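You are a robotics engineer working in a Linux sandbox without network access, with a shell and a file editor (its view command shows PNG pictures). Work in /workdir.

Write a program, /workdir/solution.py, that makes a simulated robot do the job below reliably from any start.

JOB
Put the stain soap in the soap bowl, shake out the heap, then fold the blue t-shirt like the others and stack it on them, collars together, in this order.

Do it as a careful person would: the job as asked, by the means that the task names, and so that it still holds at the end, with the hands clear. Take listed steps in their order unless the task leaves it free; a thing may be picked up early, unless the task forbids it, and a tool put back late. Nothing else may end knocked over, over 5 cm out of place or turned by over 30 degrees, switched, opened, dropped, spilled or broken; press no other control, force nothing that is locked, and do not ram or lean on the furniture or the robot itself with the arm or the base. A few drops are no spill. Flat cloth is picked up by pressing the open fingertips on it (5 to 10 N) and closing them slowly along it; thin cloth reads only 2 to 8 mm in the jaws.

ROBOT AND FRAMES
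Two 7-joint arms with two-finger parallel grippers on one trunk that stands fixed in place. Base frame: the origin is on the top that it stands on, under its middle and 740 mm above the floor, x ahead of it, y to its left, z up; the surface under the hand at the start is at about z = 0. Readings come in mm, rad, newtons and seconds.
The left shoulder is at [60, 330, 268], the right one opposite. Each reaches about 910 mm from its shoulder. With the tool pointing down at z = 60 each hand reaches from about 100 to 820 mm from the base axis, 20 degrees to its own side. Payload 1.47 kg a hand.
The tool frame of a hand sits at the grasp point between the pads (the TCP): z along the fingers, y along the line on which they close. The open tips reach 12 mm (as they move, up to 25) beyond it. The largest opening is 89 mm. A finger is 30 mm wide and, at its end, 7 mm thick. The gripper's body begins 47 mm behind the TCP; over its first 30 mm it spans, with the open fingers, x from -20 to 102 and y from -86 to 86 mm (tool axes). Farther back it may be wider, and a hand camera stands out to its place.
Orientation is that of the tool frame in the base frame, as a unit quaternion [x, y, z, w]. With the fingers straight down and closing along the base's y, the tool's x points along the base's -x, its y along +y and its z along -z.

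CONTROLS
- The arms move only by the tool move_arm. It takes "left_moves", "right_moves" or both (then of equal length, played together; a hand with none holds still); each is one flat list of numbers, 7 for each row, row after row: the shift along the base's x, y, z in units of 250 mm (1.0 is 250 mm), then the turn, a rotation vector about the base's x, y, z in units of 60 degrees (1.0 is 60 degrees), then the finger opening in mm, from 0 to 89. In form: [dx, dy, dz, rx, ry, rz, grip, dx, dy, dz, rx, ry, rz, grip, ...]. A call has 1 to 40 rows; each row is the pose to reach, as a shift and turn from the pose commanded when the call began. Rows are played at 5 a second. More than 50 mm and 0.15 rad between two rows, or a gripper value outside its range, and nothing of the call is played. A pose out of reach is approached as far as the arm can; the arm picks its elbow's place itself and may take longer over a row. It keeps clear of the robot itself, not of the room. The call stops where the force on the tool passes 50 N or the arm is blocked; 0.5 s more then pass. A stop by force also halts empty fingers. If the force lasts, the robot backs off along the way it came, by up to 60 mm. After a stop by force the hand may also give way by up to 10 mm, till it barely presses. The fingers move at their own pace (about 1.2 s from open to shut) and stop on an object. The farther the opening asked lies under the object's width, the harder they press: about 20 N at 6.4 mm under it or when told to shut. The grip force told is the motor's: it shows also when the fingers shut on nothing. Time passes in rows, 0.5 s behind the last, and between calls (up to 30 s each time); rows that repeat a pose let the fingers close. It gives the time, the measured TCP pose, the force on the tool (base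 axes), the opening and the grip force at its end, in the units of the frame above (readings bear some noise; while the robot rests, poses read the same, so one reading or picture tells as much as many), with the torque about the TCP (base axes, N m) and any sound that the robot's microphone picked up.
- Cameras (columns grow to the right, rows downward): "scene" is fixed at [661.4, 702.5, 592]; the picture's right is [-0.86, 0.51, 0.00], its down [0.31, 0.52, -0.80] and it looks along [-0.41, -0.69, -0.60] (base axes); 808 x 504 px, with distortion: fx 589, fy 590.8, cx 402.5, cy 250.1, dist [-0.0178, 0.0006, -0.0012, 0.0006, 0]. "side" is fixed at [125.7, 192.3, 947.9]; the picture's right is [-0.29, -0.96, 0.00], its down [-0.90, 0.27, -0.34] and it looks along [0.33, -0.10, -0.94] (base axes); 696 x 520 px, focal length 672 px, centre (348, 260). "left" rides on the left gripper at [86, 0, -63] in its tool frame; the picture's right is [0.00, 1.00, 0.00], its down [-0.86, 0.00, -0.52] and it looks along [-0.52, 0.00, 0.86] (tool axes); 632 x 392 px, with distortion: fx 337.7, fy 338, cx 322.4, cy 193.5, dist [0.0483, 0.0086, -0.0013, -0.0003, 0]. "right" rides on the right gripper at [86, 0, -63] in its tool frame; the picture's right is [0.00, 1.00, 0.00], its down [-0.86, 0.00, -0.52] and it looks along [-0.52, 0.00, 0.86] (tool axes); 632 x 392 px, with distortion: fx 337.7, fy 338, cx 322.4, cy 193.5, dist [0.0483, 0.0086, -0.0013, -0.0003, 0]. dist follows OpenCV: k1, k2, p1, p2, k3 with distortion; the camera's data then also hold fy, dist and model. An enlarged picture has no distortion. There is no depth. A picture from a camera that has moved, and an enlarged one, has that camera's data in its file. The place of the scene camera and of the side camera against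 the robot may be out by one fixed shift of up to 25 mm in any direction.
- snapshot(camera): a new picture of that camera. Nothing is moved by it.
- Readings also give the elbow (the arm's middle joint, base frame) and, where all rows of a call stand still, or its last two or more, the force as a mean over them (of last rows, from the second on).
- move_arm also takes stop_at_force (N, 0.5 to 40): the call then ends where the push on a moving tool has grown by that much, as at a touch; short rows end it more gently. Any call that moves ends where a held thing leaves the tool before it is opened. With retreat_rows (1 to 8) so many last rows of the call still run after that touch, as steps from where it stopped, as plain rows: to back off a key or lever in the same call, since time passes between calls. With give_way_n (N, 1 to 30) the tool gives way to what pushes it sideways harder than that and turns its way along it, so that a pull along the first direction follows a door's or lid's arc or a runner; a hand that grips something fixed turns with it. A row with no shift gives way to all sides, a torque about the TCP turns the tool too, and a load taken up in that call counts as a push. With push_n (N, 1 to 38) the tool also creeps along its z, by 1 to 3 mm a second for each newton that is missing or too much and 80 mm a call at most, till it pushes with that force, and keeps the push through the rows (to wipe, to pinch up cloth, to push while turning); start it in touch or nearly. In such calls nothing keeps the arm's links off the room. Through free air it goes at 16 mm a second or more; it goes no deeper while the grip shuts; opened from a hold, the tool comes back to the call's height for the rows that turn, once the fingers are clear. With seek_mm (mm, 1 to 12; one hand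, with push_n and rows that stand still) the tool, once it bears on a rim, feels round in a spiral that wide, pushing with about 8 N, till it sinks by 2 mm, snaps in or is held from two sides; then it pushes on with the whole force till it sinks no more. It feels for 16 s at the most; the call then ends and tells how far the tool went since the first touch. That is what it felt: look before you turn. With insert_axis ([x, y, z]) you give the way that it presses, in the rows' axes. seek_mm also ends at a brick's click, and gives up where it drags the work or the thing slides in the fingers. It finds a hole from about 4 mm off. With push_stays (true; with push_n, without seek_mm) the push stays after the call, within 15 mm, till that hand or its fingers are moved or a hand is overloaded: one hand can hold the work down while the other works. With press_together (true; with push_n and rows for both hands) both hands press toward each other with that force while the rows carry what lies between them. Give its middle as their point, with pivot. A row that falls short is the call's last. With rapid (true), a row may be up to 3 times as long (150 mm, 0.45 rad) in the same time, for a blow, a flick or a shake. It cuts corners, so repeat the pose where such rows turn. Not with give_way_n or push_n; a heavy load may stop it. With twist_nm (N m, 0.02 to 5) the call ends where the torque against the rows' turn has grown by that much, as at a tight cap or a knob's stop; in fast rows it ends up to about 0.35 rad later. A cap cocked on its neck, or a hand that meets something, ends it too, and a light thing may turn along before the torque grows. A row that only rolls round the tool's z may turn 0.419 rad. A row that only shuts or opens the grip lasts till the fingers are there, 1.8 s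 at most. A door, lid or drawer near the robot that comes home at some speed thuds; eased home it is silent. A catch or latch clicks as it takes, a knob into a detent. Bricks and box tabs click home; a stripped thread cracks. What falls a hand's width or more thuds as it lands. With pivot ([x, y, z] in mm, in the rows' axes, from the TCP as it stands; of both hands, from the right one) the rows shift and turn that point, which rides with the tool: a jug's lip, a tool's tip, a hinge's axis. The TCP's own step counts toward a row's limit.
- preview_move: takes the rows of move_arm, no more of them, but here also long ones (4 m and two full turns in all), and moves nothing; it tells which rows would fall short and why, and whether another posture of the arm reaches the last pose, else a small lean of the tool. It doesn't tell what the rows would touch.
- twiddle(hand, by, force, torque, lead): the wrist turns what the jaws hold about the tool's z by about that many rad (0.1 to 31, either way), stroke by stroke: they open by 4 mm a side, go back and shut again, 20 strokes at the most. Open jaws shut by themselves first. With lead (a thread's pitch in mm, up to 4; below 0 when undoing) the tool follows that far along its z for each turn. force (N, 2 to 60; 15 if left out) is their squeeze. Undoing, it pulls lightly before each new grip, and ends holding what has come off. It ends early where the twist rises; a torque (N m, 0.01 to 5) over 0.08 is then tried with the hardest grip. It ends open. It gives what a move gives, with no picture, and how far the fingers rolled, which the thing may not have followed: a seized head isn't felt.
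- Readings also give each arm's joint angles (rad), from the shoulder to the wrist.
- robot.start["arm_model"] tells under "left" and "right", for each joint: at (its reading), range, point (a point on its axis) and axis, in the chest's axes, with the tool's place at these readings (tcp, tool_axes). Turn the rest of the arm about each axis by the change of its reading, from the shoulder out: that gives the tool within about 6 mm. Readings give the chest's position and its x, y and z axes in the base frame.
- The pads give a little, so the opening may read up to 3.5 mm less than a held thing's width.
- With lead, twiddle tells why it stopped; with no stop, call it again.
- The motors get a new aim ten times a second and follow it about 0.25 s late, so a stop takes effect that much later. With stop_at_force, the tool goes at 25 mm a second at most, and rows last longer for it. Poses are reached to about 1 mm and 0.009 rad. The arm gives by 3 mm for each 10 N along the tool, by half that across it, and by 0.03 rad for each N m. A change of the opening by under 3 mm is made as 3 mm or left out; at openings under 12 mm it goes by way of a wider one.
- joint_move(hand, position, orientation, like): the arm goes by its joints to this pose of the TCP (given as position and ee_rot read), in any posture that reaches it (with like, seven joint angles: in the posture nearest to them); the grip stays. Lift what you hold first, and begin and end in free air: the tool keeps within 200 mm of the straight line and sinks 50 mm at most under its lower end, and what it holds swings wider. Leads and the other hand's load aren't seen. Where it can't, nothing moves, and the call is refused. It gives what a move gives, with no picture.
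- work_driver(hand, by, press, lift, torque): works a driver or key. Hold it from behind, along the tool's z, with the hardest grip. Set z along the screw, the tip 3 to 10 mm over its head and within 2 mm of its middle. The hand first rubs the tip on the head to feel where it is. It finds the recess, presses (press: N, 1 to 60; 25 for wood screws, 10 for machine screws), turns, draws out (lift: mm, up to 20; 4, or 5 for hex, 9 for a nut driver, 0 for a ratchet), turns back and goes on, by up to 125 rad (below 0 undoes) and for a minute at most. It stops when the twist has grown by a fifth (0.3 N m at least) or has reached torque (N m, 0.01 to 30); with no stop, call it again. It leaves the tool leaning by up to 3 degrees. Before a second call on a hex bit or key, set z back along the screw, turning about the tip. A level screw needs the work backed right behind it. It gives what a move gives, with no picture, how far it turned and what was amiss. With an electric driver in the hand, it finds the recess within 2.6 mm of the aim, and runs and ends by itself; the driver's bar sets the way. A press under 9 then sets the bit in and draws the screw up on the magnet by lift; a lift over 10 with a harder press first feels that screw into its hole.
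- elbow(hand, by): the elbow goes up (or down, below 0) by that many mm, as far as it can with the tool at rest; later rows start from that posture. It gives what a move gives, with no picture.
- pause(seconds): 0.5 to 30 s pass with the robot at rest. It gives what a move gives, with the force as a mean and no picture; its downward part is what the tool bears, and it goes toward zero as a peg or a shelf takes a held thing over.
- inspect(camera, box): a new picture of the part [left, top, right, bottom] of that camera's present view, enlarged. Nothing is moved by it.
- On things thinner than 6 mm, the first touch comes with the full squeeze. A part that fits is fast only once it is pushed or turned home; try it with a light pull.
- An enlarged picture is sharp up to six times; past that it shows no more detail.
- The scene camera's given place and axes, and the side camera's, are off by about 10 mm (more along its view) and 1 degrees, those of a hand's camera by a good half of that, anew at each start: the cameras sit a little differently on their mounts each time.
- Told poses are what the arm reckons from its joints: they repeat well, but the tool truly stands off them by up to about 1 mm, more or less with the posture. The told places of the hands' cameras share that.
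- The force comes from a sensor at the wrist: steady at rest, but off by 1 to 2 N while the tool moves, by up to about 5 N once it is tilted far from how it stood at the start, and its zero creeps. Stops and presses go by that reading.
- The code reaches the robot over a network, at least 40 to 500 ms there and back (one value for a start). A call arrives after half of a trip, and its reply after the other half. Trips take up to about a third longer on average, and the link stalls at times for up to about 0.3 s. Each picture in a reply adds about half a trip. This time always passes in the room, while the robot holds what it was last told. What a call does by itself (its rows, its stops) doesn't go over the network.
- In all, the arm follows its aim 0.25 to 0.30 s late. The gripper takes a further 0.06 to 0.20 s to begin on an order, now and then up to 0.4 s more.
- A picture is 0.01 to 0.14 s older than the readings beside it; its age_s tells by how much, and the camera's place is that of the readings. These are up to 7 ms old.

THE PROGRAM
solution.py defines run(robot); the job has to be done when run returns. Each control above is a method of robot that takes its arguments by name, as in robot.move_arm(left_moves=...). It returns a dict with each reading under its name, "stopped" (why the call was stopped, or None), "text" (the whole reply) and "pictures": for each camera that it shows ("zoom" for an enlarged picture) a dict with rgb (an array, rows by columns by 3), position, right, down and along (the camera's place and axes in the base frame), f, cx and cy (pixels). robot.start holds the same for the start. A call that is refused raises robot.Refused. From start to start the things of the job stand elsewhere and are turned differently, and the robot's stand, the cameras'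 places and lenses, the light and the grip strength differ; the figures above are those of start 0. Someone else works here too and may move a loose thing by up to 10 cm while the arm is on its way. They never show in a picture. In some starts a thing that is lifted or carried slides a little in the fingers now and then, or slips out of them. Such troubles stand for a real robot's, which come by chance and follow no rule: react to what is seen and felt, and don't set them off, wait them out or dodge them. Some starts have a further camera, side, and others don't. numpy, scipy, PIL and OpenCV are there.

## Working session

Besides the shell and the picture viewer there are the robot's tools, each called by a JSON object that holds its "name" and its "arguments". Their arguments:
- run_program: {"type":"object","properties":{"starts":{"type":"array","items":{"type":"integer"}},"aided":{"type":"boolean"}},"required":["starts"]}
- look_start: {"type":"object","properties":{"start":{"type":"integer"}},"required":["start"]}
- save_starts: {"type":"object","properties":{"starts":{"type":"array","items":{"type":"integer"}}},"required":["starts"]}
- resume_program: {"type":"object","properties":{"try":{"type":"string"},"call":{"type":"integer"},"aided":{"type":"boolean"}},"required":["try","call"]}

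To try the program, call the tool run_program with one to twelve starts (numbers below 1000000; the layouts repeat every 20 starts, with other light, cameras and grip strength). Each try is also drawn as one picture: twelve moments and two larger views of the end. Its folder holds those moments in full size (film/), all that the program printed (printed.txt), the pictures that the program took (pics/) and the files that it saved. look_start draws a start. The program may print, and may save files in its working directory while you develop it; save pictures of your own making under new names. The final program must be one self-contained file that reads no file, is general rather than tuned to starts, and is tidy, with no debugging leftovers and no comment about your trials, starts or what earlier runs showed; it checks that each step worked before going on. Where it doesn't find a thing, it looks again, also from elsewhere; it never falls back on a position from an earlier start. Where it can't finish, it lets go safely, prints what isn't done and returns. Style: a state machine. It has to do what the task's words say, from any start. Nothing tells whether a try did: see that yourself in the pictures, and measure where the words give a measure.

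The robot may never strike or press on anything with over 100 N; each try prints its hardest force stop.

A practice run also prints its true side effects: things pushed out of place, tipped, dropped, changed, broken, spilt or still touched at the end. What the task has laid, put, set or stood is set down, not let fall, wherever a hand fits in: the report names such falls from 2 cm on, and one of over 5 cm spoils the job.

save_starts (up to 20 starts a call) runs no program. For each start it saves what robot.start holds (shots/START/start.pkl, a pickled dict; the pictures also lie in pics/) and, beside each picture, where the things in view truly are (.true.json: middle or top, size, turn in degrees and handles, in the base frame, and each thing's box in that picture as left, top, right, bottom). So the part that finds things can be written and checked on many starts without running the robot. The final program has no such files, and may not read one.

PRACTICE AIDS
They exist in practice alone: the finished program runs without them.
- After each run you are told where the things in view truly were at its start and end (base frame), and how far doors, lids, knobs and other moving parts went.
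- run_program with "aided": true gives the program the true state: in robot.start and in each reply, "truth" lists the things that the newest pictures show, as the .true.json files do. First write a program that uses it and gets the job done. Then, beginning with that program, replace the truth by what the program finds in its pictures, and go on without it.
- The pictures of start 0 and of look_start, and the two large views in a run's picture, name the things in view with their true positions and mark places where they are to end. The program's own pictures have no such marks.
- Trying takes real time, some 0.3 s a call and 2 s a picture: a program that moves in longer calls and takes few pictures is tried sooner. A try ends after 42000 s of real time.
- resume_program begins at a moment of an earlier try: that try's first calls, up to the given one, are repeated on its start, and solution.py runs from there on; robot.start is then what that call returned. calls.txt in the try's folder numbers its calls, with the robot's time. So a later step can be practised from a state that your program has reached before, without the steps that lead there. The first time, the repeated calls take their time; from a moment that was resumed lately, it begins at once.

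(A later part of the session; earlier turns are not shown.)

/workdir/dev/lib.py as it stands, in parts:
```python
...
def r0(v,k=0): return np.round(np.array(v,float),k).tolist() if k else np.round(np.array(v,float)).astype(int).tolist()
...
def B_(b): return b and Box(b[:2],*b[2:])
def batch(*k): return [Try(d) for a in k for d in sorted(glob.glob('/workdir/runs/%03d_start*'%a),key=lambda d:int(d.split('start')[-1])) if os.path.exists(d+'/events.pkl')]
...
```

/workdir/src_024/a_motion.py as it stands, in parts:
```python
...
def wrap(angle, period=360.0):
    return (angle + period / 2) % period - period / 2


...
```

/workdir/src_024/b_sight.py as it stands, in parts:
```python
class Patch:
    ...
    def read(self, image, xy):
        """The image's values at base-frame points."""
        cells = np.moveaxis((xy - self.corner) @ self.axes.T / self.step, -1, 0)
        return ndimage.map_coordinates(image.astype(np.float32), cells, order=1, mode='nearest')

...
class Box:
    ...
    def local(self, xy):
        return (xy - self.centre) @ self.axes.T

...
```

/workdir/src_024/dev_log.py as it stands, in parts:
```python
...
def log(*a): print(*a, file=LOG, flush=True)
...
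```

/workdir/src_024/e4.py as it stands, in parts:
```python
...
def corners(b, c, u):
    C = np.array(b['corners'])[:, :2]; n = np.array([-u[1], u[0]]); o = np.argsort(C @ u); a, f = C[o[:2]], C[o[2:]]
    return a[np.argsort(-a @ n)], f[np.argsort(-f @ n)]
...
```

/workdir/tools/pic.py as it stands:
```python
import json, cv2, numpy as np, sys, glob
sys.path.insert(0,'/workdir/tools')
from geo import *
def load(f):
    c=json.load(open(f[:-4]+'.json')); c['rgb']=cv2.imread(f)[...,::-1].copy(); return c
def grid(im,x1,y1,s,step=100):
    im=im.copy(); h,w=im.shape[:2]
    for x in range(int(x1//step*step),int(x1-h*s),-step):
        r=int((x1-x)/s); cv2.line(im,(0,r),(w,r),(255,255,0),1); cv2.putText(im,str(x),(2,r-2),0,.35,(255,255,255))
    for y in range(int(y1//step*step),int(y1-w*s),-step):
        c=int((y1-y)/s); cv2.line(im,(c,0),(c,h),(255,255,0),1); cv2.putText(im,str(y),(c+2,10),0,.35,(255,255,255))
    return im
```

View /workdir/view/a.png

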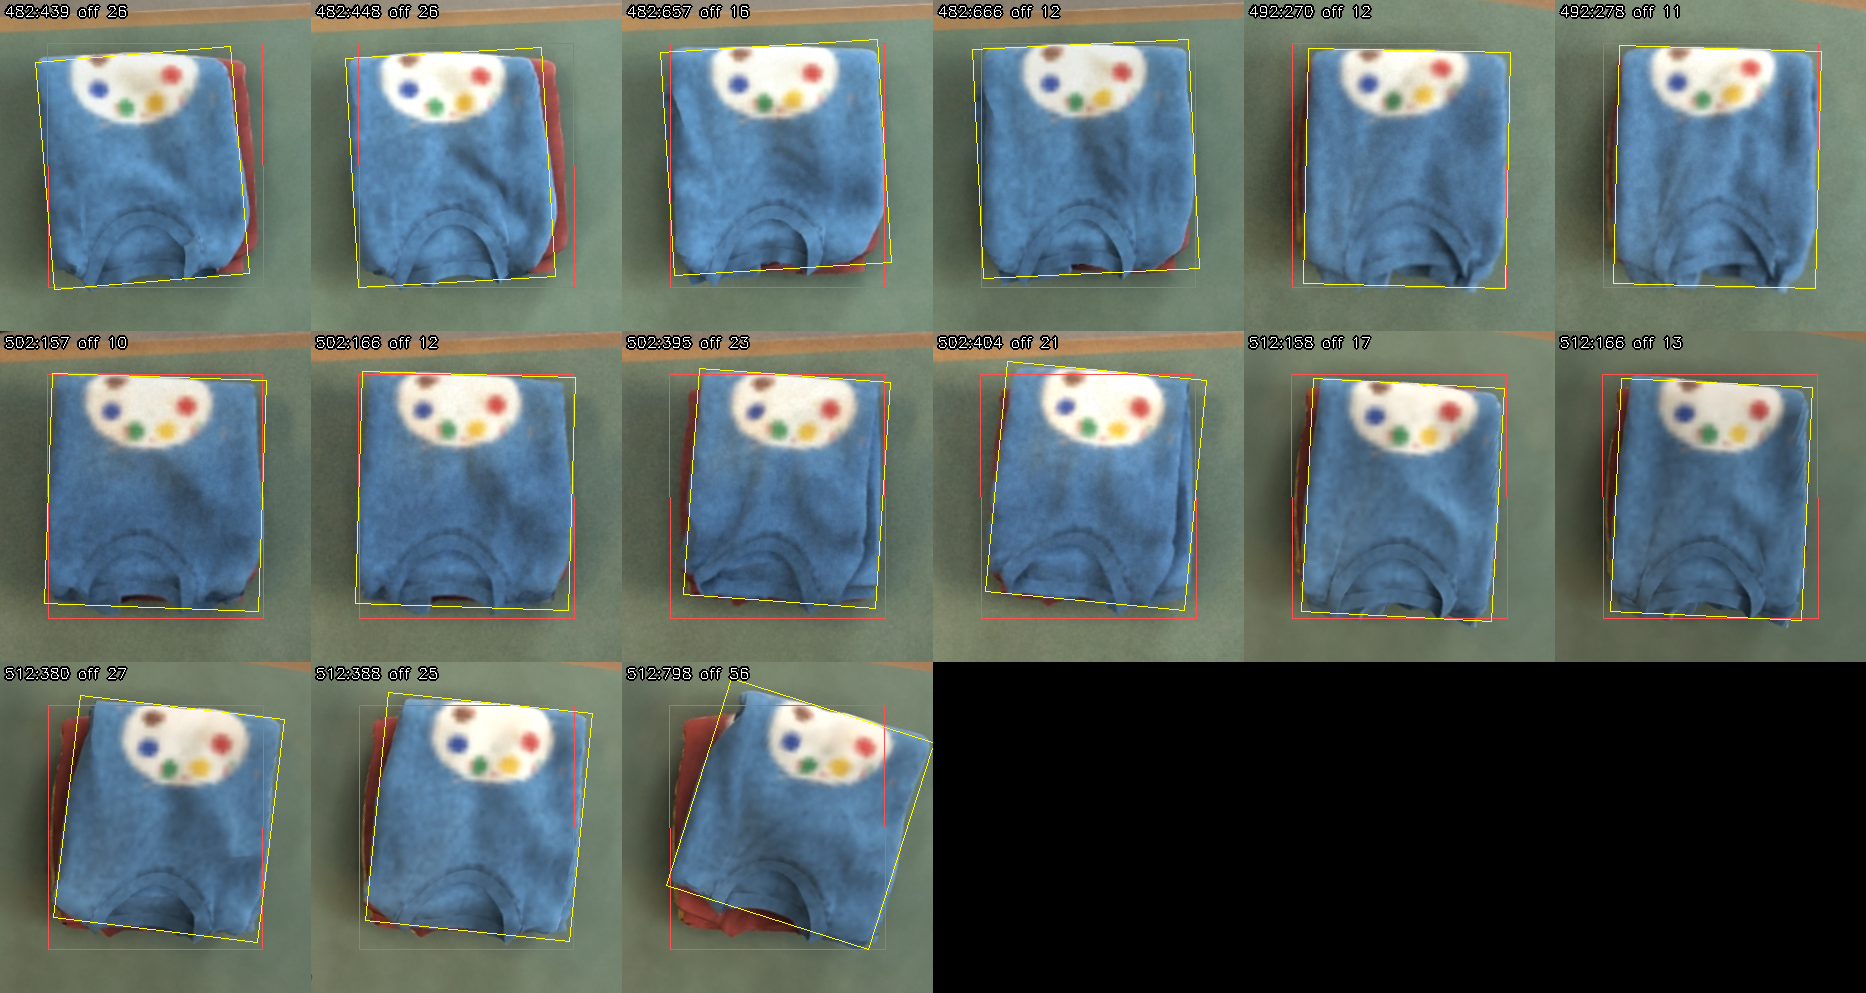

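```bash
cd /workdir && for s in 482 492 502 512; do echo == $s; awk '/STATE stack/{p=1} /STATE check_/{p=0} p' runs/024_start$s/log.txt | grep -E "STATE|take|push_n|joint_move|let_go" | sed 's/| q.*//' | cut -c1-260;  done
```

```text
== 482
STATE stack n 424 t 1068.0 real 7042 22:06:06
  425 joint_move t 1077.6 real 7   R [326, -390, 404] 88.5 [-0.1, 0.2, -0.1]   
  427 joint_move t 1083.6 real 3   R [334, -243, 163] 69.5 [-0.1, 0.1, -0.3]   
  428 joint_move t 1086.7 real 3   L [485, -238, 164] 69.5 [0.7, 0.0, 0.7]   
take cost 68.8 {'left': ([487, -238, 1], -1, 5, '->', [873, 154, 76], [1, -5, -3, 30, -16, 6, -8, -29, 1], 24), 'right': ([339, -240, 3], 163, 13, '->', [726, 163, 84], [6, -11, -18, 43, -41, -34, 33, -49, -14], 24)}
  431 move_arm t 1092.5 real 63 9 {'push_n': 7} L [488, -238, 37] 5.5 [0.8, 1.9, 7.4] R [342, -239, 34] 9.2 [1.7, 2.6, 10.0]   
STATE stack n 624 t 1598.0 real 9450 22:46:14
  625 joint_move t 1606.3 real 6   R [326, -390, 403] 88.8 [-0.2, -0.1, -0.2]   
  627 joint_move t 1612.0 real 3   R [321, -222, 163] 70.0 [-0.3, 0.2, -0.2]   
  628 joint_move t 1614.8 real 2   L [472, -228, 164] 70.0 [0.9, 0.0, 0.8]   
take cost 68.0 {'left': ([474, -228, 1], -3, 2, '->', [873, 153, 76], [1, -2, 0, 17, -27, 1, 2, -33, 8], 24), 'right': ([326, -221, 3], 163, 11, '->', [725, 159, 81], [2, -11, -13, 54, -46, -24, 51, -29, -17], 24)}
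  631 move_arm t 1620.7 real 58 9 {'push_n': 7} L [473, -230, 34] 5.2 [0.8, -1.5, 6.1] R [328, -220, 35] 9.2 [1.5, 1.4, 8.2]   
let_go
  634 joint_move t 1629.3 real 2   L [327, 389, 404] 69.5 [0.9, -0.4, 0.7]   
  635 joint_move t 1632.7 real 2   R [326, -389, 404] 70.0 [0.0, 0.3, -0.1]   
STATE stack n 642 t 1644.5 real 9597 22:48:41
  643 joint_move t 1653.1 real 5   R [326, -390, 403] 88.8 [-0.3, 0.3, -0.3]   
  645 joint_move t 1658.0 real 2   R [325, -220, 163] 70.0 [-0.1, -0.1, -0.2]   
  646 joint_move t 1660.8 real 2   L [477, -223, 164] 69.5 [1.1, -0.2, 0.7]   
take cost 63.9 {'left': ([478, -222, 1], -4, 5, '->', [874, 163, 76], [2, -5, -1, 29, -23, -8, -7, -32, -7], 24), 'right': ([330, -219, 3], 164, 12, '->', [726, 166, 79], [1, -12, -13, 47, -43, -27, 40, -27, -29], 24)}
  649 move_arm t 1667.0 real 61 9 {'push_n': 7} L [478, -224, 35] 8.5 [0.5, -0.8, 7.1] R [332, -218, 35] 8.8 [1.6, 1.5, 8.7]   
== 492
STATE stack n 255 t 684.1 real 4156 21:18:01
  256 joint_move t 694.2 real 7   R [326, -390, 404] 88.9 [0.0, 0.0, 0.2]   
  258 joint_move t 699.4 real 3   R [332, -198, 163] 69.8 [-0.2, -0.6, 0.5]   
  259 joint_move t 703.1 real 3   L [485, -209, 164] 69.8 [-0.4, 0.4, 0.1]   
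take cost 76.4 {'left': ([486, -209, 1], 4, 4, '->', [919, 123, 82], [3, -3, 7, 13, -30, -1, -20, -50, 1], 12), 'right': ([339, -196, 4], 165, 15, '->', [772, 106, 83], [4, -15, -12, 34, -52, -22, 55, -39, -15], 12)}
  262 move_arm t 710.6 real 118 9 {'push_n': 7} L [487, -211, 33] 7.9 [-1.4, 1.3, 7.1] R [340, -196, 32] 7.2 [1.4, 0.7, 6.8]   
== 502
STATE stack n 142 t 334.6 real 1950 20:41:31
  143 joint_move t 343.5 real 6   R [326, -389, 404] 88.7 [0.1, -0.5, 0.4]   
  145 joint_move t 348.5 real 3   R [319, -222, 163] 69.9 [-0.2, -0.5, 0.5]   
  146 joint_move t 352.1 real 3   L [471, -220, 164] 69.6 [0.0, 0.1, 0.4]   
take cost 59.7 {'left': ([470, -219, 1], 7, 3, '->', [871, 153, 76], [2, 2, 7, 30, -18, 19, -3, -30, 11], 24), 'right': ([322, -221, 2], 170, 8, '->', [723, 159, 80], [3, -7, -9, 45, -44, -19, 48, -19, -13], 24)}
  149 move_arm t 358.7 real 154 9 {'push_n': 7} L [471, -221, 32] 8.7 [-0.6, 1.5, 7.0] R [325, -220, 35] 8.1 [1.6, 1.1, 8.1]   
STATE stack n 380 t 943.1 real 6084 21:50:25
  381 joint_move t 952.9 real 7   R [326, -390, 404] 88.4 [0.3, 0.1, 1.0]   
  383 joint_move t 958.0 real 3   R [313, -216, 163] 70.5 [0.3, -0.6, 1.2]   
  384 joint_move t 960.8 real 2   L [464, -214, 163] 69.9 [-0.7, 0.0, -0.5]   
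take cost 57.8 {'left': ([464, -212, 0], 2, 4, '->', [871, 155, 76], [4, 0, 2, 24, -25, 1, -7, -31, -4], 24), 'right': ([316, -214, 2], 178, 10, '->', [723, 160, 82], [5, -9, -2, 49, -44, -5, 27, -49, 4], 24)}
  387 move_arm t 970.1 real 137 9 {'push_n': 7} L [466, -214, 32] 9.3 [-1.1, 1.9, 7.2] R [316, -215, 33] 6.1 [-0.8, -0.6, 6.6]   
== 512
STATE stack n 143 t 394.6 real 2270 20:46:36
  144 joint_move t 404.7 real 8   R [326, -389, 404] 88.8 [0.0, 0.1, 0.5]   
  146 joint_move t 410.6 real 4   R [327, -204, 163] 70.0 [0.0, 0.0, 0.3]   
  147 joint_move t 413.8 real 3   L [479, -209, 163] 70.0 [-0.1, -0.3, 0.0]   
take cost 70.0 {'left': ([479, -207, 1], 4, 6, '->', [918, 126, 81], [6, 0, 4, 25, -31, 5, -20, -45, 7], 12), 'right': ([331, -203, 3], 172, 12, '->', [771, 107, 82], [6, -10, -7, 35, -58, -15, 46, -35, -16], 12)}
  150 move_arm t 421.3 real 119 9 {'push_n': 7} L [480, -208, 32] 8.8 [-0.4, 1.3, 7.6] R [334, -202, 32] 10.0 [1.0, 0.7, 9.1]   
STATE stack n 347 t 995.1 real 6063 21:49:49
  348 joint_move t 1005.4 real 6   R [326, -389, 404] 88.8 [0.1, 0.1, 0.9]   
  350 joint_move t 1011.1 real 3   R [343, -215, 163] 70.0 [0.4, 0.1, 1.2]   
  351 joint_move t 1015.0 real 3   L [496, -211, 164] 69.6 [0.3, 0.3, -0.1]   
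take cost 77.4 {'left': ([497, -212, 1], 10, 5, '->', [918, 127, 83], [2, -4, 10, 6, -31, 15, -24, -51, 4], 12), 'right': ([349, -212, 4], 169, 18, '->', [772, 102, 83], [8, -16, -9, 38, -50, -17, 46, -37, -15], 12)}
  354 move_arm t 1022.7 real 63 9 {'push_n': 7} L [498, -213, 33] 7.2 [0.0, 0.8, 6.3] R [348, -212, 34] 3.1 [-0.3, 0.9, 6.1]   
let_go
  357 joint_move t 1032.9 real 3   L [326, 390, 404] 69.6 [0.3, 0.3, -0.3]   
  358 joint_move t 1036.9 real 3   R [326, -389, 404] 70.3 [0.3, 0.1, 0.8]   
STATE stack n 365 t 1051.3 real 6262 21:53:08
  366 joint_move t 1061.9 real 7   R [326, -389, 404] 88.8 [0.3, 0.2, 0.9]   
  368 joint_move t 1067.7 real 3   R [346, -212, 163] 70.0 [0.5, 0.3, 1.0]   
  369 joint_move t 1070.9 real 3   L [501, -216, 163] 69.6 [0.1, 0.4, -0.3]   
take cost 77.8 {'left': ([501, -215, 0], 0, 0, '->', [917, 138, 82], [0, 0, 4, 17, -30, -2, -21, -45, 7], 12), 'right': ([353, -208, 4], 166, 18, '->', [771, 110, 83], [9, -16, -8, 36, -53, -21, 45, -36, -8], 12)}
  372 move_arm t 1078.6 real 77 9 {'push_n': 7} L [502, -217, 33] 7.9 [-0.2, 0.1, 7.0] R [353, -209, 34] 4.0 [-0.2, 1.1, 5.8]   
STATE stack n 765 t 2207.5 real 11196 23:15:22
  766 joint_move t 2216.5 real 6   R [326, -390, 404] 88.8 [-0.8, 0.0, 1.3]   
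  768 joint_move t 2221.9 real 3   R [320, -207, 163] 70.0 [-0.8, -0.2, 1.2]   
  769 joint_move t 2225.4 real 3   L [475, -213, 164] 70.0 [0.0, 0.1, 0.4]   
take cost 74.4 {'left': ([473, -211, 1], -2, 6, '->', [918, 127, 81], [3, 4, -1, 3, -26, -7, -22, -43, 2], 12), 'right': ([325, -206, 3], 167, 12, '->', [772, 106, 81], [3, -12, -12, 38, -59, -18, 52, -32, -20], 12)}
  772 move_arm t 2234.9 real 145 9 {'push_n': 7} L [475, -212, 35] 8.8 [0.0, 1.9, 7.2] R [324, -207, 33] 4.0 [-1.8, -0.1, 6.6]   
let_go
  775 joint_move t 2243.0 real 2   L [326, 389, 403] 70.0 [0.4, -0.1, 0.3]   
  776 joint_move t 2246.8 real 3   R [326, -389, 404] 69.6 [-0.8, -0.4, 0.9]   
STATE stack n 783 t 2259.8 real 11428 23:19:14
  784 joint_move t 2268.8 real 5   R [326, -390, 404] 88.8 [-0.7, -0.1, 1.1]   
  786 joint_move t 2274.3 real 3   R [318, -192, 163] 69.6 [-0.8, 0.1, 1.2]   
  787 joint_move t 2278.2 real 3   L [471, -210, 164] 70.0 [0.2, 0.0, 0.6]   
take cost 69.2 {'left': ([470, -209, 1], -8, 5, '->', [916, 139, 80], [5, 2, -2, 24, -31, -6, -21, -43, -4], 12), 'right': ([323, -190, 3], 166, 13, '->', [770, 117, 82], [5, -12, -6, 41, -59, -12, 39, -33, -6], 12)}
  790 move_arm t 2288.5 real 101 9 {'push_n': 7} L [472, -211, 35] 10.0 [0.0, 1.1, 6.6] R [322, -190, 32] 3.1 [-1.4, -1.0, 6.6]   
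```

```bash
cd /workdir && cat src/a_motion.py
```

```text
"""Puts the stain soap in its bowl, shakes out the blue t-shirt, folds it and stacks it on the pile.

The hand cameras find everything (View, Cloth, Eyes). Each step is planned on a model of the arms (Arm, Rig, Hands).
Job is the state machine:

    survey -> put_soap <-> check_soap -> choose_spots -> size_up <-> open_out (shake_out, turn_round, lay_flat, fetch)
    size_up -> fold_side <-> check_sides -> fold_half -> check_packet -> stack -> check_stack <-> pat

A check that fails leads back to open_out. Lengths are in mm, headings in degrees, both in the base frame.
"""
import collections
import itertools

import cv2
import numpy as np
from scipy import ndimage
from scipy.optimize import least_squares
from scipy.spatial.transform import Rotation as Rot

HANDS = ('left', 'right')
OTHER = {'left': 'right', 'right': 'left'}
SIDE = {'left': 1, 'right': -1}
TIP = 24.0                      # the shut fingertips reach this far beyond the TCP
DOWN = Rot.from_quat([1, 0, 0, 0])
SOAP = (70.0, 45.0, 25.0)
BOWL_RADIUS, BOWL_HEIGHT = 63.0, 35.0
PILE_HEIGHT = 41.0
HEM = 345.0                     # the t-shirt is about this wide
TUCKED = 205.0                  # a sleeve that reaches less far from the shirt's middle is tucked under
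CLEAR = 38.0                    # a pinch keeps this far from the bowl and the pile


class Trouble(Exception):
    """A step went wrong in a way that calls for letting go and looking again."""


def unit(degrees):
    return np.array([np.cos(np.radians(degrees)), np.sin(np.radians(degrees))])


def heading(v):
    return float(np.degrees(np.arctan2(v[1], v[0])))


def wrap(angle, period=360.0):
    return (angle + period / 2) % period - period / 2


def norm(v):
    return np.linalg.norm(v, axis=-1)


def at(xy, z):
    return np.array([xy[0], xy[1], z], float)


def tool(camera, lean=0.0, toward=None):
    """Fingers down with the hand camera on the side `camera`, then leaning to the heading `toward`."""
    axis = at(unit((camera if toward is None else toward) - 90), 0)
    return Rot.from_rotvec(np.radians(lean) * axis) * Rot.from_euler('z', camera, degrees=True) * DOWN


def tcp_of(pose):
    return pose[0] - TIP * pose[1].apply([0, 0, 1])


def between(a, b, share):
    turn = (b[1] * a[1].inv()).as_rotvec()
    return a[0] + share * (b[0] - a[0]), Rot.from_rotvec(share * turn) * a[1]


class Arm:
    """Kinematics of one arm, for many postures at once."""

    def __init__(self, model, chest):
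        self.zero = np.array(model['at'])
        self.limits = np.array(model['range'])
        self.points = np.array(model['point']) + chest
        self.axes = np.array(model['axis']) / norm(np.array(model['axis']))[:, None]
        self.tcp = np.array(model['tcp']) + chest
        self.frame = Rot.from_matrix(np.array(model['tool_axes']).T).as_matrix()
        self.skew = [np.cross(np.eye(3), a) for a in self.axes]
        self.base = self.points[0, :2]

    def forward(self, q):
        turn, shift = np.tile(np.eye(3), (len(q), 1, 1)), np.zeros((len(q), 3))
        points, axes = [], []
        for i, k in enumerate(self.skew):
            points.append(turn @ self.points[i] + shift)
            axes.append(turn @ self.axes[i])
            a = (q[:, i] - self.zero[i])[:, None, None]
            turn = turn @ (np.eye(3) + np.sin(a) * k + (1 - np.cos(a)) * (k @ k))
            shift = points[-1] - turn @ self.points[i]
        return turn @ self.tcp + shift, turn @ self.frame, np.stack(points, 1), np.stack(axes, 1)

    def inverse(self, q, tcp, frame, steps, freedom=(1, 1, .4, 1, 1, 1, 1)):
        """Damped least squares from q; gives the postures and what is left of the error."""
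        weight = np.array(freedom)
        for step in range(steps + 1):
            t, m, points, axes = self.forward(q)
            error = np.c_[(tcp - t) / 300, Rot.from_matrix(frame @ m.transpose(0, 2, 1)).as_rotvec()]
            if step == steps:
                return q, norm(error)
            jac = np.concatenate([np.cross(axes, t[:, None] - points) / 300, axes], 2) * weight[:, None] ** .5
            gain = np.linalg.solve(jac.transpose(0, 2, 1) @ jac + 5e-4 * np.eye(6), error[..., None])
            dq = (jac @ gain)[..., 0] * weight ** .5
            q = np.clip(q + dq / np.maximum(1, abs(dq).max(1, keepdims=True) / .4), *self.limits.T)

    def posture(self, tcp, frame):
        """The elbow-up posture for each pose."""
        out = tcp[:, :2] - self.base
        bearing = np.arctan2(out[:, 1], out[:, 0])
        spin = np.arctan2(frame[:, 1, 0], frame[:, 0, 0]) - bearing
        q = np.tile([0, 0, 0, 1.9, 0, 1.2, 0], (len(tcp), 1))
        axes = self.forward(q[:1])[3][0]
        q[:, 0] = bearing * np.sign(axes[0, 2])
        q[:, 6] = wrap(spin, 2 * np.pi) * np.sign(axes[6, 2])
        return self.inverse(q, tcp, frame, 12, (1, 1, .02, 1, 1, 1, 1))

    def balls(self, q):
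        """The arm as balls (x, y, z, radius): column, upper arm, forearm, wrist, gripper and camera."""
        t, m, p, _ = self.forward(q)
        y, z = m[:, :, 1], m[:, :, 2]
        camera = t + m @ [86, 0, -70]
        rods = [(p[:, 0] - [0, 0, 230], p[:, 0], 95, 4), (p[:, 0], p[:, 2], 60, 5), (p[:, 3], p[:, 4], 55, 6),
                (p[:, 4] + 20 * z, t - 180 * z, 50, 2), (t - 150 * z, t - 85 * z, 44, 2),
                (t - 55 * z - 42 * y, t - 55 * z + 42 * y, 26, 3), (camera, camera, 24, 1), (t - 15 * z, t, 20, 2)]
        return np.stack([np.c_[a + k * (b - a), np.full(len(q), r)]
                         for a, b, r, n in rods for k in np.linspace(0, 1, n)], 1)

    def follow(self, paths, counts):
        """Tracks paths of fingertip poses; gives for each its first posture, its strain and its balls."""
        tips = np.array([[p[0] for p in path] for path in paths])
        turns = [Rot.concatenate([path[k][1] for path in paths]) for k in range(len(paths[0]))]
        frame = turns[0].as_matrix()
        q, miss = self.posture(tips[:, 0] - TIP * frame[:, :, 2], frame)
        postures, jump = [q], np.zeros(len(paths))
        for k, count in enumerate(counts):
            turn = (turns[k + 1] * turns[k].inv()).as_rotvec()
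            for share in np.arange(1, count + 1) / count:
                frame = (Rot.from_rotvec(share * turn) * turns[k]).as_matrix()
                tip = tips[:, k] + share * (tips[:, k + 1] - tips[:, k])
                q, error = self.inverse(q, tip - TIP * frame[:, :, 2], frame, 4)
                miss, jump = np.maximum(miss, error), np.maximum(jump, abs(q - postures[-1]).max(1))
                postures.append(q)
        q = np.stack(postures, 1)
        balls = self.balls(q.reshape(-1, 7)).reshape(*q.shape[:2], -1, 4)
        over = lambda x: np.maximum(x, 0).reshape(len(paths), -1).max(1)
        room = np.minimum(q - self.limits[:, 0], self.limits[:, 1] - q)
        hand, links = balls[:, :, 15:], balls[:, :, 9:17]
        strain = (2000 * over(miss - .004) + 30 * over(jump - .6) + 100 * over(.12 - room) + 30 * over(1.0 - q[..., 3])
                  + 20 * over(.45 - abs(q[..., 5])) + 5 * over(abs(q[..., 6]) - 2.4)
                  + over(90 + links[..., 3] - links[..., 2]) / 5 + over(38 - hand[:, :, :-2, 2])
                  + over(85 + hand[..., 3] - norm(hand[..., :2] - self.base) - np.maximum(hand[..., 2] - 330, 0)) / 2
                  + over(85 + balls[:, :, 9:, 3] - norm(balls[:, :, 9:, :2])) / 2)
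        return q[:, 0], strain, balls


def gap(a, b):
    """Least distance between two arms' balls that move in step."""
    return (norm(a[..., :, None, :3] - b[..., None, :, :3]) - a[..., :, None, 3] - b[..., None, :, 3]).min()


class Option:
    """One way for a hand to do a step: a path of fingertip poses, its cost and the choices behind it."""

    def __init__(self, path, cost=0.0, **choices):
        self.path, self.cost, self.posture = path, cost, None
        self.__dict__.update(choices)


class Plan:
    """The options chosen for the working hands, and where an idle hand waits."""

    def __init__(self, options, idle, cost, choice=None):
        self.options, self.idle, self.cost, self.choice = options, idle, cost, choice
        self.hands = list(options)

    def part(self, first, last=None):
        return {hand: option.path[first:last] for hand, option in self.options.items()}


def cheapest(plans):
    return min(plans, key=lambda plan: plan.cost, default=Plan({}, {}, np.inf))


class Rig:
    """The two arms, moved by fingertip poses."""

    def __init__(self, robot):
        self.robot, self.last = robot, robot.start
        chest = np.array(robot.start['chest position'])
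        self.arms = {h: Arm(robot.start['arm_model'][h], chest) for h in HANDS}
        self.pose = {h: self.measured(h) for h in HANDS}
        self.grip = {h: min(89.0, round(self.opening(h))) for h in HANDS}
        self.obstacles = []                         # each is a function for the distance from its outline, and its height

    def measured(self, hand):
        turn = Rot.from_quat(self.last[hand + '_ee_rot'])
        return np.array(self.last[hand + '_position']) + TIP * turn.apply([0, 0, 1]), turn

    def opening(self, hand):
        return self.last[hand + '_opening']

    def force(self, hand):
        return np.array(self.last[hand + '_force'])

    def joints(self, hand):
        return np.array(self.last[hand + '_joint angles'])

    @staticmethod
    def rest_pose(hand, aside=False):
        if aside:
            return np.array([250.0, 540.0 * SIDE[hand], 400.0]), tool(45 * SIDE[hand], 10)
        return np.array([330.0, 390.0 * SIDE[hand], 380.0]), tool(10 * SIDE[hand], 10)

    def choose(self, options):
        """The cheapest Plan whose options are in reach and keep the arms clear of each other."""
        paths = [o.path for group in options.values() for o in group]
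        tips = np.array([[p[0] for p in path] for path in paths])
        turns = [Rot.concatenate([path[k][1] for path in paths]) for k in range(tips.shape[1])]
        counts = [int(max(norm(tips[:, k + 1] - tips[:, k]).max() / 90,
                          (turns[k + 1] * turns[k].inv()).magnitude().max() / .35)) + 1 for k in range(len(turns) - 1)]
        ranked = []
        for hand in HANDS:
            group = options.get(hand) or [Option([self.rest_pose(hand, aside)], float(aside)) for aside in (False, True)]
            postures, strain, balls = self.arms[hand].follow([o.path for o in group], counts if hand in options else [])
            total, low = strain + [o.cost for o in group], balls[:, :, 17:]
            for outside, height in self.obstacles:
                room = np.hypot(np.maximum(outside(low[..., :2]), 0), np.maximum(low[..., 2] - height, 0)) - low[..., 3]
                total += 4 * np.maximum(CLEAR - 24 - room.min((1, 2)), 0)
            ranked.append([(total[i], group[i], postures[i], balls[i].astype(np.float32)) for i in np.argsort(total)[:14]])
        best, best_cost = None, np.inf
        for left, right in sorted(itertools.product(*ranked), key=lambda pair: pair[0][0] + pair[1][0]):
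            cost = left[0] + right[0]
            if cost >= best_cost:
                break
            cost += max(0, (60 if len(options) == 2 else 85) - gap(left[3], right[3])) ** 2 / 70
            if cost < best_cost:
                best, best_cost = dict(zip(HANDS, (left, right))), cost
        for _, option, posture, _ in best.values():
            option.posture = posture
        return Plan({h: best[h][1] for h in options}, {h: best[h][1] for h in HANDS if h not in options}, best_cost, options)

    def assign(self, jobs, options):
        """Deals the jobs out to the hands in the cheapest way; options(hand, job) lists the ways to do one."""
        return cheapest(self.choose({hand: options(hand, job) for hand, job in zip(order, jobs)})
                        for order in itertools.permutations(HANDS, len(jobs)))

    def refine(self, plan, option, spread):
        """Improves a plan by trying options near its own; option(hand, x) makes one from a vector of numbers."""
        rng = np.random.default_rng(0)
        for scale in np.geomspace(1.3, .4, 12):
            steps = lambda: scale * spread * rng.normal(size=(13, len(spread))) * (rng.random((13, len(spread))) < .4)
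            plan = self.choose({h: [o] + [option(h, o.x + step) for step in steps()] for h, o in plan.options.items()})
        return plan

    def rows(self, hand, steps):
        tcp, turn = tcp_of(self.pose[hand]), self.pose[hand][1]
        return [float(v) for pose, grip in steps
                for v in (*(tcp_of(pose) - tcp) / 250, *(pose[1] * turn.inv()).as_rotvec() / (np.pi / 3), grip)]

    def play(self, plan, **how):
        """Plays rows of (pose, opening) for one or both hands; raises Trouble where they fall short."""
        total = len(next(iter(plan.values())))
        size = -(-total // -(-total // 40))
        touching = 'push_n' in how or 'stop_at_force' in how
        for first in range(0, total, size):
            part = {hand: steps[first:first + size] for hand, steps in plan.items()}
            try:
                self.last = self.robot.move_arm(**{h + '_moves': self.rows(h, s) for h, s in part.items()}, **how)
            except self.robot.Refused as refusal:
                raise Trouble(str(refusal))
            short = False
            for hand, steps in part.items():
                aim, self.grip[hand] = steps[-1]
                now = self.measured(hand)
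                off = norm(now[0] - aim[0]) > 14 or (now[1] * aim[1].inv()).magnitude() > .08
                self.pose[hand] = now if off or touching or self.last['stopped'] else aim
                short |= off
            if not touching and (short or self.last['stopped']):
                raise Trouble(self.last['stopped'] or 'a move fell short')

    def move(self, paths, grip=None, step=48.0, hold=0, **how):
        """Moves the hands in step through their fingertip poses, by at most `step` mm a row."""
        turn = min(.44, step * .003) if step > 50 else .145
        now, plan = {h: self.pose[h] for h in paths}, {h: [] for h in paths}
        grips = {h: self.grip[h] if grip is None else grip for h in paths}
        for aims in zip(*paths.values()):
            aims = dict(zip(paths, aims))
            count = 1
            for hand, aim in aims.items():
                angle = (aim[1] * now[hand][1].inv()).magnitude()
                count = max(count, int((norm(aim[0] - now[hand][0]) + TIP * angle) / step) + 1, int(angle / turn) + 1)
            for hand, aim in aims.items():
                plan[hand] += [(between(now[hand], aim, k / count), grips[hand]) for k in range(1, count + 1)]
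            now = aims
        if step > 50:
            how['rapid'] = True
        self.play({h: steps + steps[-1:] * hold for h, steps in plan.items()}, **how)

    def shift(self, hands, by, **how):
        self.move({h: [(self.pose[h][0] + by, self.pose[h][1])] for h in hands}, **how)

    def set_grip(self, hands, opening):
        self.play({h: [(self.pose[h], opening)] for h in hands})

    def posture(self, hand, pose):
        return self.arms[hand].posture(tcp_of(pose)[None], pose[1].as_matrix()[None])[0][0]

    def clearance(self, hand, posture, postures):
        """How far an arm keeps from the other one on its joints' straight way from `postures` to a posture."""
        way = self.arms[hand].balls(np.linspace(postures[hand], posture, 13)[1:])
        return gap(way, self.arms[OTHER[hand]].balls(postures[OTHER[hand]][None]))

    def jump(self, hand, pose, posture):
        """Goes by the joints to a pose in free air; where that is refused, by rows along the same way if it is clear."""
        if abs(posture - self.joints(hand)).max() < .25 and norm(pose[0] - self.pose[hand][0]) < 5:
            return
        try:
            self.last = self.robot.joint_move(hand=hand, position=tcp_of(pose).tolist(), orientation=pose[1].as_quat().tolist(),
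                                              like=[float(v) for v in posture])
        except self.robot.Refused:
            if self.clearance(hand, posture, {h: self.joints(h) for h in HANDS}) < 10:
                raise Trouble('the other arm is in the way')
            tcps, frames, _, _ = self.arms[hand].forward(np.linspace(self.joints(hand), posture, 8)[1:-1])
            tips = tcps + TIP * frames[:, :, 2]
            tips[:, 2] = np.maximum(tips[:, 2], min(pose[0][2], self.pose[hand][0][2]))
            return self.move({hand: list(zip(tips, Rot.from_matrix(frames))) + [pose]})
        self.pose[hand] = pose
        if self.last['stopped'] or norm(self.measured(hand)[0] - pose[0]) > 14:
            self.pose[hand] = self.measured(hand)
            raise Trouble(self.last['stopped'] or 'a move fell short')

    def travel(self, aims):
        """Takes hands to poses, each with a posture or None, in the order and by the detours that keep the arms apart."""
        def price(route):
            postures, total = {h: self.joints(h) for h in HANDS}, len(route)
            for hand, _, posture in route:
                total += max(0, 70 - self.clearance(hand, posture, postures)) ** 2 / 300
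                postures[hand] = posture
            return total

        legs = [(h, pose, self.posture(h, pose) if posture is None else posture) for h, (pose, posture) in aims.items()]
        detours = [(h, pose, self.posture(h, pose)) for h in aims for pose in (self.rest_pose(h), self.rest_pose(h, True))]
        routes = [first + last for count in (0, 1, 2) for first in itertools.permutations(detours, count)
                  for last in itertools.permutations(legs)]
        for leg in min(routes, key=price):
            self.jump(*leg)

    def rest(self, hands=HANDS):
        self.travel({h: (self.rest_pose(h), None) for h in sorted(hands, key=lambda h: -self.pose[h][0][2])})

    def approach(self, plan, opening):
        """Brings the working hands to their first poses, by way of their own sides, and an idle hand to rest."""
        if len(plan.hands) == 2 or all(self.pose[h][0][2] < 350 for h in HANDS):
            self.rest()
        if any(abs(self.grip[h] - opening) > 2 for h in plan.hands):
            self.set_grip(plan.hands, opening)
        self.travel({h: (o.path[0], o.posture) for h, o in {**plan.idle, **plan.options}.items()})

    def begin(self, plan, opening):
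        """Approaches a plan's first poses; takes other options for a hand whose path fails the robot's own preview."""
        first = plan
        for _ in range(8):
            self.approach(plan, opening)
            rows = {h + '_moves': self.rows(h, [(pose, self.grip[h]) for pose in path]) for h, path in plan.part(1).items()}
            try:
                told = self.robot.preview_move(**rows)['text']
            except self.robot.Refused:
                return plan
            short = [hand for hand in plan.hands if hand + ' hand would fall short' in told]
            if not short:
                return plan
            for hand in short:
                plan.options[hand].cost += 100
            plan = self.choose(plan.choice)
            if plan.cost > first.cost + 40:
                break
        self.approach(first, opening)
        return first
```

```bash
cd /workdir && cat > dev/pinches.py <<'E'
exec(open('/workdir/dev/lib.py').read())
rows=[]
for T in batch(18,19,20,21,24):
    L=open(T.d+'/log.txt').read().split('\n')
    for t in [t for t in T.takes if t['state']=='stack']:
        i=next(k for k,l in enumerate(L) if re.match(r'  %d '%t['n'],l)) if any(re.match(r'  %d '%t['n'],l) for l in L) else next(k for k,l in enumerate(L) if re.match(r'  %d '%(t['n']-1),l))
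        tk=next(l for l in L[i:] if l.startswith('take')); pl=next(l for l in L[i:] if 'push_n' in l)
        op=[float(x) for x in re.findall(r'\] ([\d.]+) \[',pl.split('| q')[0])]; fz=[float(x) for x in re.findall(r', (-?[\d.]+)\]',pl.split('| q')[0]) if '.' in x]
        X=[eval(x) for x in re.findall(r"\], (\[(?:-?\d+, ){8}-?\d+\])",tk)]
        m=next((e for e in T.E if e['kind']=='measure' and e['n']>t['n']),None); off=''
        if m and m['state']=='check_stack':
            p,b=B_(m['pile']),B_(m['shape']); off='off %2d turn %5.1f rel %s'%(abs(p.local(b.corners())-p.local(p.corners())).max(),wrap(b.angle-p.angle),r0(p.local(b.centre)))
        rows.append((int(T.name)%20,'%s %s lay%2d n%3d cost %3.0f'%(T.d[-12:-9],T.name,int(T.name)%20,t['n'],t['cost']),X[0][:3],X[1][:3],op,fz,off))
for r in sorted(rows,key=lambda r:(r[0] in (2,12),r[0])): print(r[1],'L %-14s R %-14s'%(r[2],r[3]),'open',r[4],'fz',r[5],r[6])
E
python dev/pinches.py
```

```text
018 300 lay 0 n263 cost  18 L [4, 0, -12]    R [8, 2, 3]      open [8.4, 8.4] fz [8.0, 8.8] off 10 turn   1.0 rel [5, 2]
018 301 lay 1 n126 cost  25 L [-1, 0, -20]   R [6, 2, 4]      open [7.3, 8.7] fz [7.3, 8.9] off 23 turn  -4.0 rel [11, 0]
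019 321 lay 1 n138 cost  25 L [-1, 0, -20]   R [6, 2, 4]      open [6.1, 9.9] fz [7.9, 7.9] off 18 turn  -1.3 rel [3, 8]
020 341 lay 1 n160 cost  28 L [0, 2, -20]    R [5, 6, 0]      open [4.1, 9.1] fz [5.5, 7.1] 
020 341 lay 1 n178 cost  27 L [0, 0, -20]    R [6, 2, 4]      open [7.2, 10.8] fz [6.4, 8.7] off 21 turn  -3.9 rel [3, -2]
021 361 lay 1 n209 cost  26 L [0, 2, -20]    R [5, 6, 2]      open [6.4, 9.0] fz [7.4, 9.7] off 12 turn  -2.2 rel [2, 6]
024 481 lay 1 n126 cost  29 L [0, 2, -24]    R [5, 8, 4]      open [6.4, 8.5] fz [6.8, 7.4] off 14 turn  -4.9 rel [4, -2]
024 481 lay 1 n470 cost  31 L [1, 4, -31]    R [7, 13, 6]     open [8.5, 9.9] fz [6.5, 7.9] off  8 turn   0.0 rel [1, -2]
018 303 lay 3 n127 cost  52 L [5, -5, 16]    R [-6, -4, 4]    open [8.3, 4.5] fz [7.2, 7.1] off 36 turn  11.7 rel [6, 8]
018 303 lay 3 n322 cost  55 L [5, -7, 12]    R [-5, -5, 4]    open [8.0, 6.4] fz [7.5, 7.8] off 18 turn   6.4 rel [6, 3]
019 323 lay 3 n137 cost  54 L [4, -6, 8]     R [-7, -1, 4]    open [8.0, 3.6] fz [8.1, 7.1] 
019 323 lay 3 n158 cost  52 L [5, -7, 6]     R [-5, -5, 4]    open [9.2, 4.4] fz [6.6, 7.3] off 20 turn   5.8 rel [2, 4]
020 343 lay 3 n127 cost  57 L [3, -13, 14]   R [2, -12, 2]    open [6.7, 6.7] fz [8.6, 7.1] off 21 turn   4.5 rel [5, 12]
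021 363 lay 3 n127 cost  49 L [7, -12, 18]   R [0, -11, 3]    open [9.3, 8.4] fz [9.1, 7.8] off 20 turn   5.6 rel [-5, 8]
024 503 lay 3 n288 cost  47 L [10, -16, 14]  R [1, -14, 2]    open [8.8, 8.0] fz [8.8, 7.5] off  6 turn   1.7 rel [0, 1]
019 324 lay 4 n140 cost  22 L [7, -2, -19]   R [8, 0, 9]      open [8.4, 11.5] fz [8.0, 10.2] 
019 324 lay 4 n163 cost  22 L [4, -2, -18]   R [8, 0, 9]      open [8.8, 10.5] fz [8.1, 9.0] off 13 turn   0.3 rel [3, 4]
018 305 lay 5 n127 cost  48 L [7, -5, -22]   R [-3, -3, 0]    open [7.6, 8.4] fz [7.9, 7.6] off 10 turn  -1.6 rel [6, 3]
020 345 lay 5 n142 cost  41 L [2, -5, -11]   R [4, -3, 3]     open [8.8, 9.2] fz [7.4, 7.3] off 14 turn   0.6 rel [-1, -1]
021 365 lay 5 n127 cost  38 L [6, -5, -11]   R [7, -3, 2]     open [10.0, 10.3] fz [8.1, 10.5] off  6 turn  -0.6 rel [-3, 0]
024 505 lay 5 n127 cost  41 L [4, -11, -7]   R [7, -6, 4]     open [6.6, 10.9] fz [7.6, 8.2] off  9 turn   0.6 rel [-5, -4]
024 505 lay 5 n259 cost  39 L [6, -5, -10]   R [3, -4, 3]     open [9.4, 7.0] fz [7.6, 7.4] off 10 turn   4.5 rel [-2, 0]
019 326 lay 6 n136 cost  23 L [5, -5, -18]   R [8, -2, 9]     open [9.2, 8.9] fz [9.6, 8.5] off  8 turn   0.4 rel [4, 3]
018 307 lay 7 n127 cost  29 L [8, 0, -20]    R [7, 0, 13]     open [7.9, 8.4] fz [7.0, 7.6] off 20 turn   3.0 rel [0, 6]
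020 347 lay 7 n127 cost  28 L [3, -3, -8]    R [7, -2, 12]    open [9.7, 8.0] fz [8.4, 6.7] off 13 turn   2.2 rel [-3, -2]
018 308 lay 8 n127 cost  44 L [9, -8, -7]    R [8, -5, 20]    open [9.1, 7.6] fz [7.8, 6.4] off 14 turn   3.6 rel [3, 0]
020 348 lay 8 n140 cost  43 L [7, -5, -2]    R [4, -2, 12]    open [9.1, 8.7] fz [8.3, 8.4] off 18 turn   4.9 rel [-2, 3]
024 508 lay 8 n310 cost  42 L [5, -10, -3]   R [7, -5, 17]    open [8.1, 8.4] fz [6.6, 6.5] off 15 turn   4.5 rel [3, 3]
019 329 lay 9 n137 cost  38 L [3, -7, -13]   R [4, -7, 2]     open [7.6, 9.7] fz [7.3, 6.7] 
019 329 lay 9 n158 cost  39 L [9, -2, 22]    R [-3, 0, 0]     open [10.3, 9.2] fz [6.5, 7.2] off 17 turn   5.6 rel [0, 2]
021 369 lay 9 n172 cost  38 L [4, -7, -14]   R [3, -6, 6]     open [6.6, 7.7] fz [7.3, 6.7] off 14 turn   1.2 rel [-2, 6]
018 310 lay10 n126 cost  22 L [5, 0, -16]    R [5, 4, 4]      open [8.4, 9.7] fz [8.8, 8.5] off 17 turn  -4.0 rel [2, -2]
020 350 lay10 n126 cost  20 L [5, 0, -9]     R [5, 1, 1]      open [7.3, 7.6] fz [6.7, 8.1] off 14 turn  -2.7 rel [0, 3]
024 510 lay10 n128 cost  23 L [5, -2, -18]   R [7, 0, 3]      open [6.8, 8.5] fz [8.6, 7.6] off  7 turn  -1.3 rel [3, -1]
024 510 lay10 n414 cost  23 L [5, -2, -18]   R [5, 0, 3]      open [9.2, 8.2] fz [9.8, 8.0] off 14 turn   2.0 rel [2, 7]
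019 331 lay11 n154 cost  37 L [7, -6, -20]   R [6, -1, 4]     open [9.9, 6.4] fz [7.7, 7.5] off  9 turn   1.8 rel [-1, 0]
021 371 lay11 n127 cost  39 L [5, 0, -14]    R [7, 2, 8]      open [6.5, 8.8] fz [6.8, 7.5] off  5 turn   0.1 rel [1, -1]
019 333 lay13 n152 cost  42 L [6, -5, -12]   R [5, -3, 7]     open [8.3, 7.3] fz [8.7, 7.8] off 20 turn   4.7 rel [0, 4]
019 334 lay14 n136 cost  32 L [4, -7, -12]   R [5, -6, 1]     open [8.8, 7.9] fz [8.4, 6.9] 
019 334 lay14 n157 cost  33 L [1, -8, -14]   R [1, -4, 1]     open [8.8, 8.5] fz [7.0, 7.4] off 12 turn   2.6 rel [5, 3]
024 514 lay14 n448 cost  32 L [4, -7, -18]   R [6, -5, 9]     open [9.3, 8.1] fz [8.7, 9.8] off  7 turn   1.2 rel [0, 2]
018 315 lay15 n129 cost  32 L [6, -2, 17]    R [-1, -3, -2]   open [9.2, 7.7] fz [7.0, 6.6] off 20 turn   5.4 rel [-2, 9]
020 355 lay15 n163 cost  37 L [6, -7, -5]    R [3, -2, 25]    open [10.4, 4.9] fz [8.5, 7.3] 
020 355 lay15 n181 cost  41 L [8, -6, 0]     R [4, -2, 30]    open [11.3, 5.2] fz [10.0, 7.0] off 16 turn   2.6 rel [0, -6]
021 375 lay15 n129 cost  34 L [5, -11, -20]  R [6, -9, 5]     open [8.3, 10.4] fz [7.7, 7.1] off 12 turn  -2.7 rel [-4, 2]
018 316 lay16 n128 cost  20 L [1, -2, -12]   R [7, -1, 1]     open [7.9, 8.4] fz [7.9, 9.3] off 15 turn   1.8 rel [8, 5]
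020 356 lay16 n137 cost  24 L [2, -5, -21]   R [8, -2, 4]     open [8.8, 8.8] fz [8.7, 8.5] off 13 turn   0.4 rel [1, 6]
024 516 lay16 n289 cost  22 L [2, -2, -20]   R [7, 1, 1]      open [7.6, 8.4] fz [6.9, 7.8] off  5 turn  -1.9 rel [1, 0]
019 337 lay17 n140 cost  28 L [8, 2, -12]    R [5, 5, 18]     open [9.2, 10.6] fz [7.9, 7.6] off 12 turn   0.3 rel [3, -6]
018 318 lay18 n130 cost  18 L [8, 0, 18]     R [6, 2, 1]      open [10.3, 9.2] fz [8.5, 8.4] off 10 turn  -0.5 rel [3, -6]
019 339 lay19 n140 cost  34 L [4, 6, -6]     R [8, 14, 7]     open [7.4, 7.4] fz [7.1, 8.2] 
019 339 lay19 n163 cost  33 L [3, 2, -5]     R [8, 2, 9]      open [9.0, 9.4] fz [8.2, 9.9] off 13 turn   2.1 rel [7, 6]
024 519 lay19 n130 cost  33 L [2, 0, 0]      R [8, 2, 13]     open [8.4, 8.4] fz [7.4, 7.8] off 12 turn   2.4 rel [5, 1]
024 519 lay19 n339 cost  33 L [3, 0, -7]     R [8, 2, 9]      open [7.6, 10.0] fz [7.9, 8.9] off 11 turn   0.9 rel [4, 1]
018 302 lay 2 n148 cost  74 L [-1, -8, 19]   R [-3, -12, -6]  open [4.5, 7.2] fz [6.5, 7.6] off 30 turn   0.7 rel [22, 18]
018 302 lay 2 n304 cost  84 L [-2, -12, -1]  R [3, -17, -14]  open [8.3, 8.3] fz [6.5, 7.5] off 18 turn  -1.5 rel [6, 6]
019 322 lay 2 n157 cost  78 L [-3, -7, 11]   R [4, -12, -12]  open [6.0, 7.9] fz [6.9, 8.7] off  5 turn  -2.4 rel [1, 1]
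020 342 lay 2 n147 cost  64 L [3, 3, 4]      R [5, -5, -7]    open [8.0, 8.7] fz [6.4, 7.3] off  9 turn   2.3 rel [-3, 1]
020 362 lay 2 n147 cost  72 L [1, 3, -8]     R [2, -7, -8]    open [8.7, 9.9] fz [7.4, 7.5] off 21 turn   7.4 rel [1, 6]
021 382 lay 2 n148 cost  60 L [0, 6, 3]      R [4, -6, 0]     open [8.3, 11.2] fz [6.6, 9.2] off 18 turn   3.8 rel [3, 5]
021 402 lay 2 n147 cost  56 L [7, -1, -2]    R [2, -9, -6]    open [9.2, 9.2] fz [7.0, 7.8] off 14 turn   1.9 rel [-3, -1]
024 482 lay 2 n429 cost  69 L [1, -5, -3]    R [6, -11, -18]  open [5.5, 9.2] fz [7.4, 10.0] off 26 turn   4.7 rel [-2, 13]
024 482 lay 2 n629 cost  68 L [1, -2, 0]     R [2, -11, -13]  open [5.2, 9.2] fz [6.1, 8.2] 
024 482 lay 2 n647 cost  64 L [2, -5, -1]    R [1, -12, -13]  open [8.5, 8.8] fz [7.1, 8.7] off 16 turn   3.6 rel [8, 1]
024 502 lay 2 n147 cost  60 L [2, 2, 7]      R [3, -7, -9]    open [8.7, 8.1] fz [7.0, 8.1] off 10 turn  -1.9 rel [4, 0]
024 502 lay 2 n385 cost  58 L [4, 0, 2]      R [5, -9, -2]    open [9.3, 6.1] fz [7.2, 6.6] off 23 turn  -4.0 rel [8, -10]
018 312 lay12 n148 cost  72 L [7, -4, 3]     R [6, -14, -4]   open [8.1, 11.5] fz [7.2, 5.7] off 14 turn  -2.6 rel [-1, -6]
019 332 lay12 n159 cost  76 L [5, -3, -2]    R [9, -10, -14]  open [8.8, 6.8] fz [7.3, 7.6] off 21 turn  -5.0 rel [-7, -9]
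020 352 lay12 n146 cost  80 L [2, 4, -1]     R [8, -2, -10]   open [7.6, 7.6] fz [7.5, 7.4] off 11 turn   0.5 rel [-2, -3]
020 372 lay12 n147 cost  73 L [2, 2, 2]      R [5, -11, -13]  open [8.0, 9.1] fz [8.2, 7.9] off 128 turn -12.8 rel [-64, -14]
021 392 lay12 n196 cost  71 L [3, 4, -1]     R [3, -11, -8]   open [8.4, 9.3] fz [6.0, 7.3] off 10 turn  -0.8 rel [-5, -5]
021 412 lay12 n147 cost  71 L [6, 0, 2]      R [3, -7, -10]   open [8.4, 8.8] fz [8.2, 8.0] off 18 turn  -4.0 rel [-3, -8]
021 432 lay12 n147 cost  74 L [3, 0, 5]      R [4, -10, -11]  open [8.4, 9.9] fz [7.3, 6.8] off 16 turn  -4.2 rel [-4, -4]
021 452 lay12 n145 cost  78 L [4, 1, 13]     R [8, -11, -9]   open [9.6, 8.3] fz [7.0, 7.1] off 23 turn  -3.4 rel [1, -13]
024 492 lay12 n260 cost  76 L [3, -3, 7]     R [4, -15, -12]  open [7.9, 7.2] fz [7.1, 6.8] off 12 turn  -1.2 rel [-3, -8]
024 512 lay12 n148 cost  70 L [6, 0, 4]      R [6, -10, -7]   open [8.8, 10.0] fz [7.6, 9.1] off 17 turn  -3.1 rel [-3, -3]
024 512 lay12 n352 cost  77 L [2, -4, 10]    R [8, -16, -9]   open [7.2, 3.1] fz [6.3, 6.1] 
024 512 lay12 n370 cost  78 L [0, 0, 4]      R [9, -16, -8]   open [7.9, 4.0] fz [7.0, 5.8] off 27 turn  -6.8 rel [9, -13]
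024 512 lay12 n770 cost  74 L [3, 4, -1]     R [3, -12, -12]  open [8.8, 4.0] fz [7.2, 6.6] 
024 512 lay12 n788 cost  69 L [5, 2, -2]     R [5, -12, -6]   open [10.0, 3.1] fz [6.6, 6.6] off 56 turn -17.5 rel [14, -23]
```

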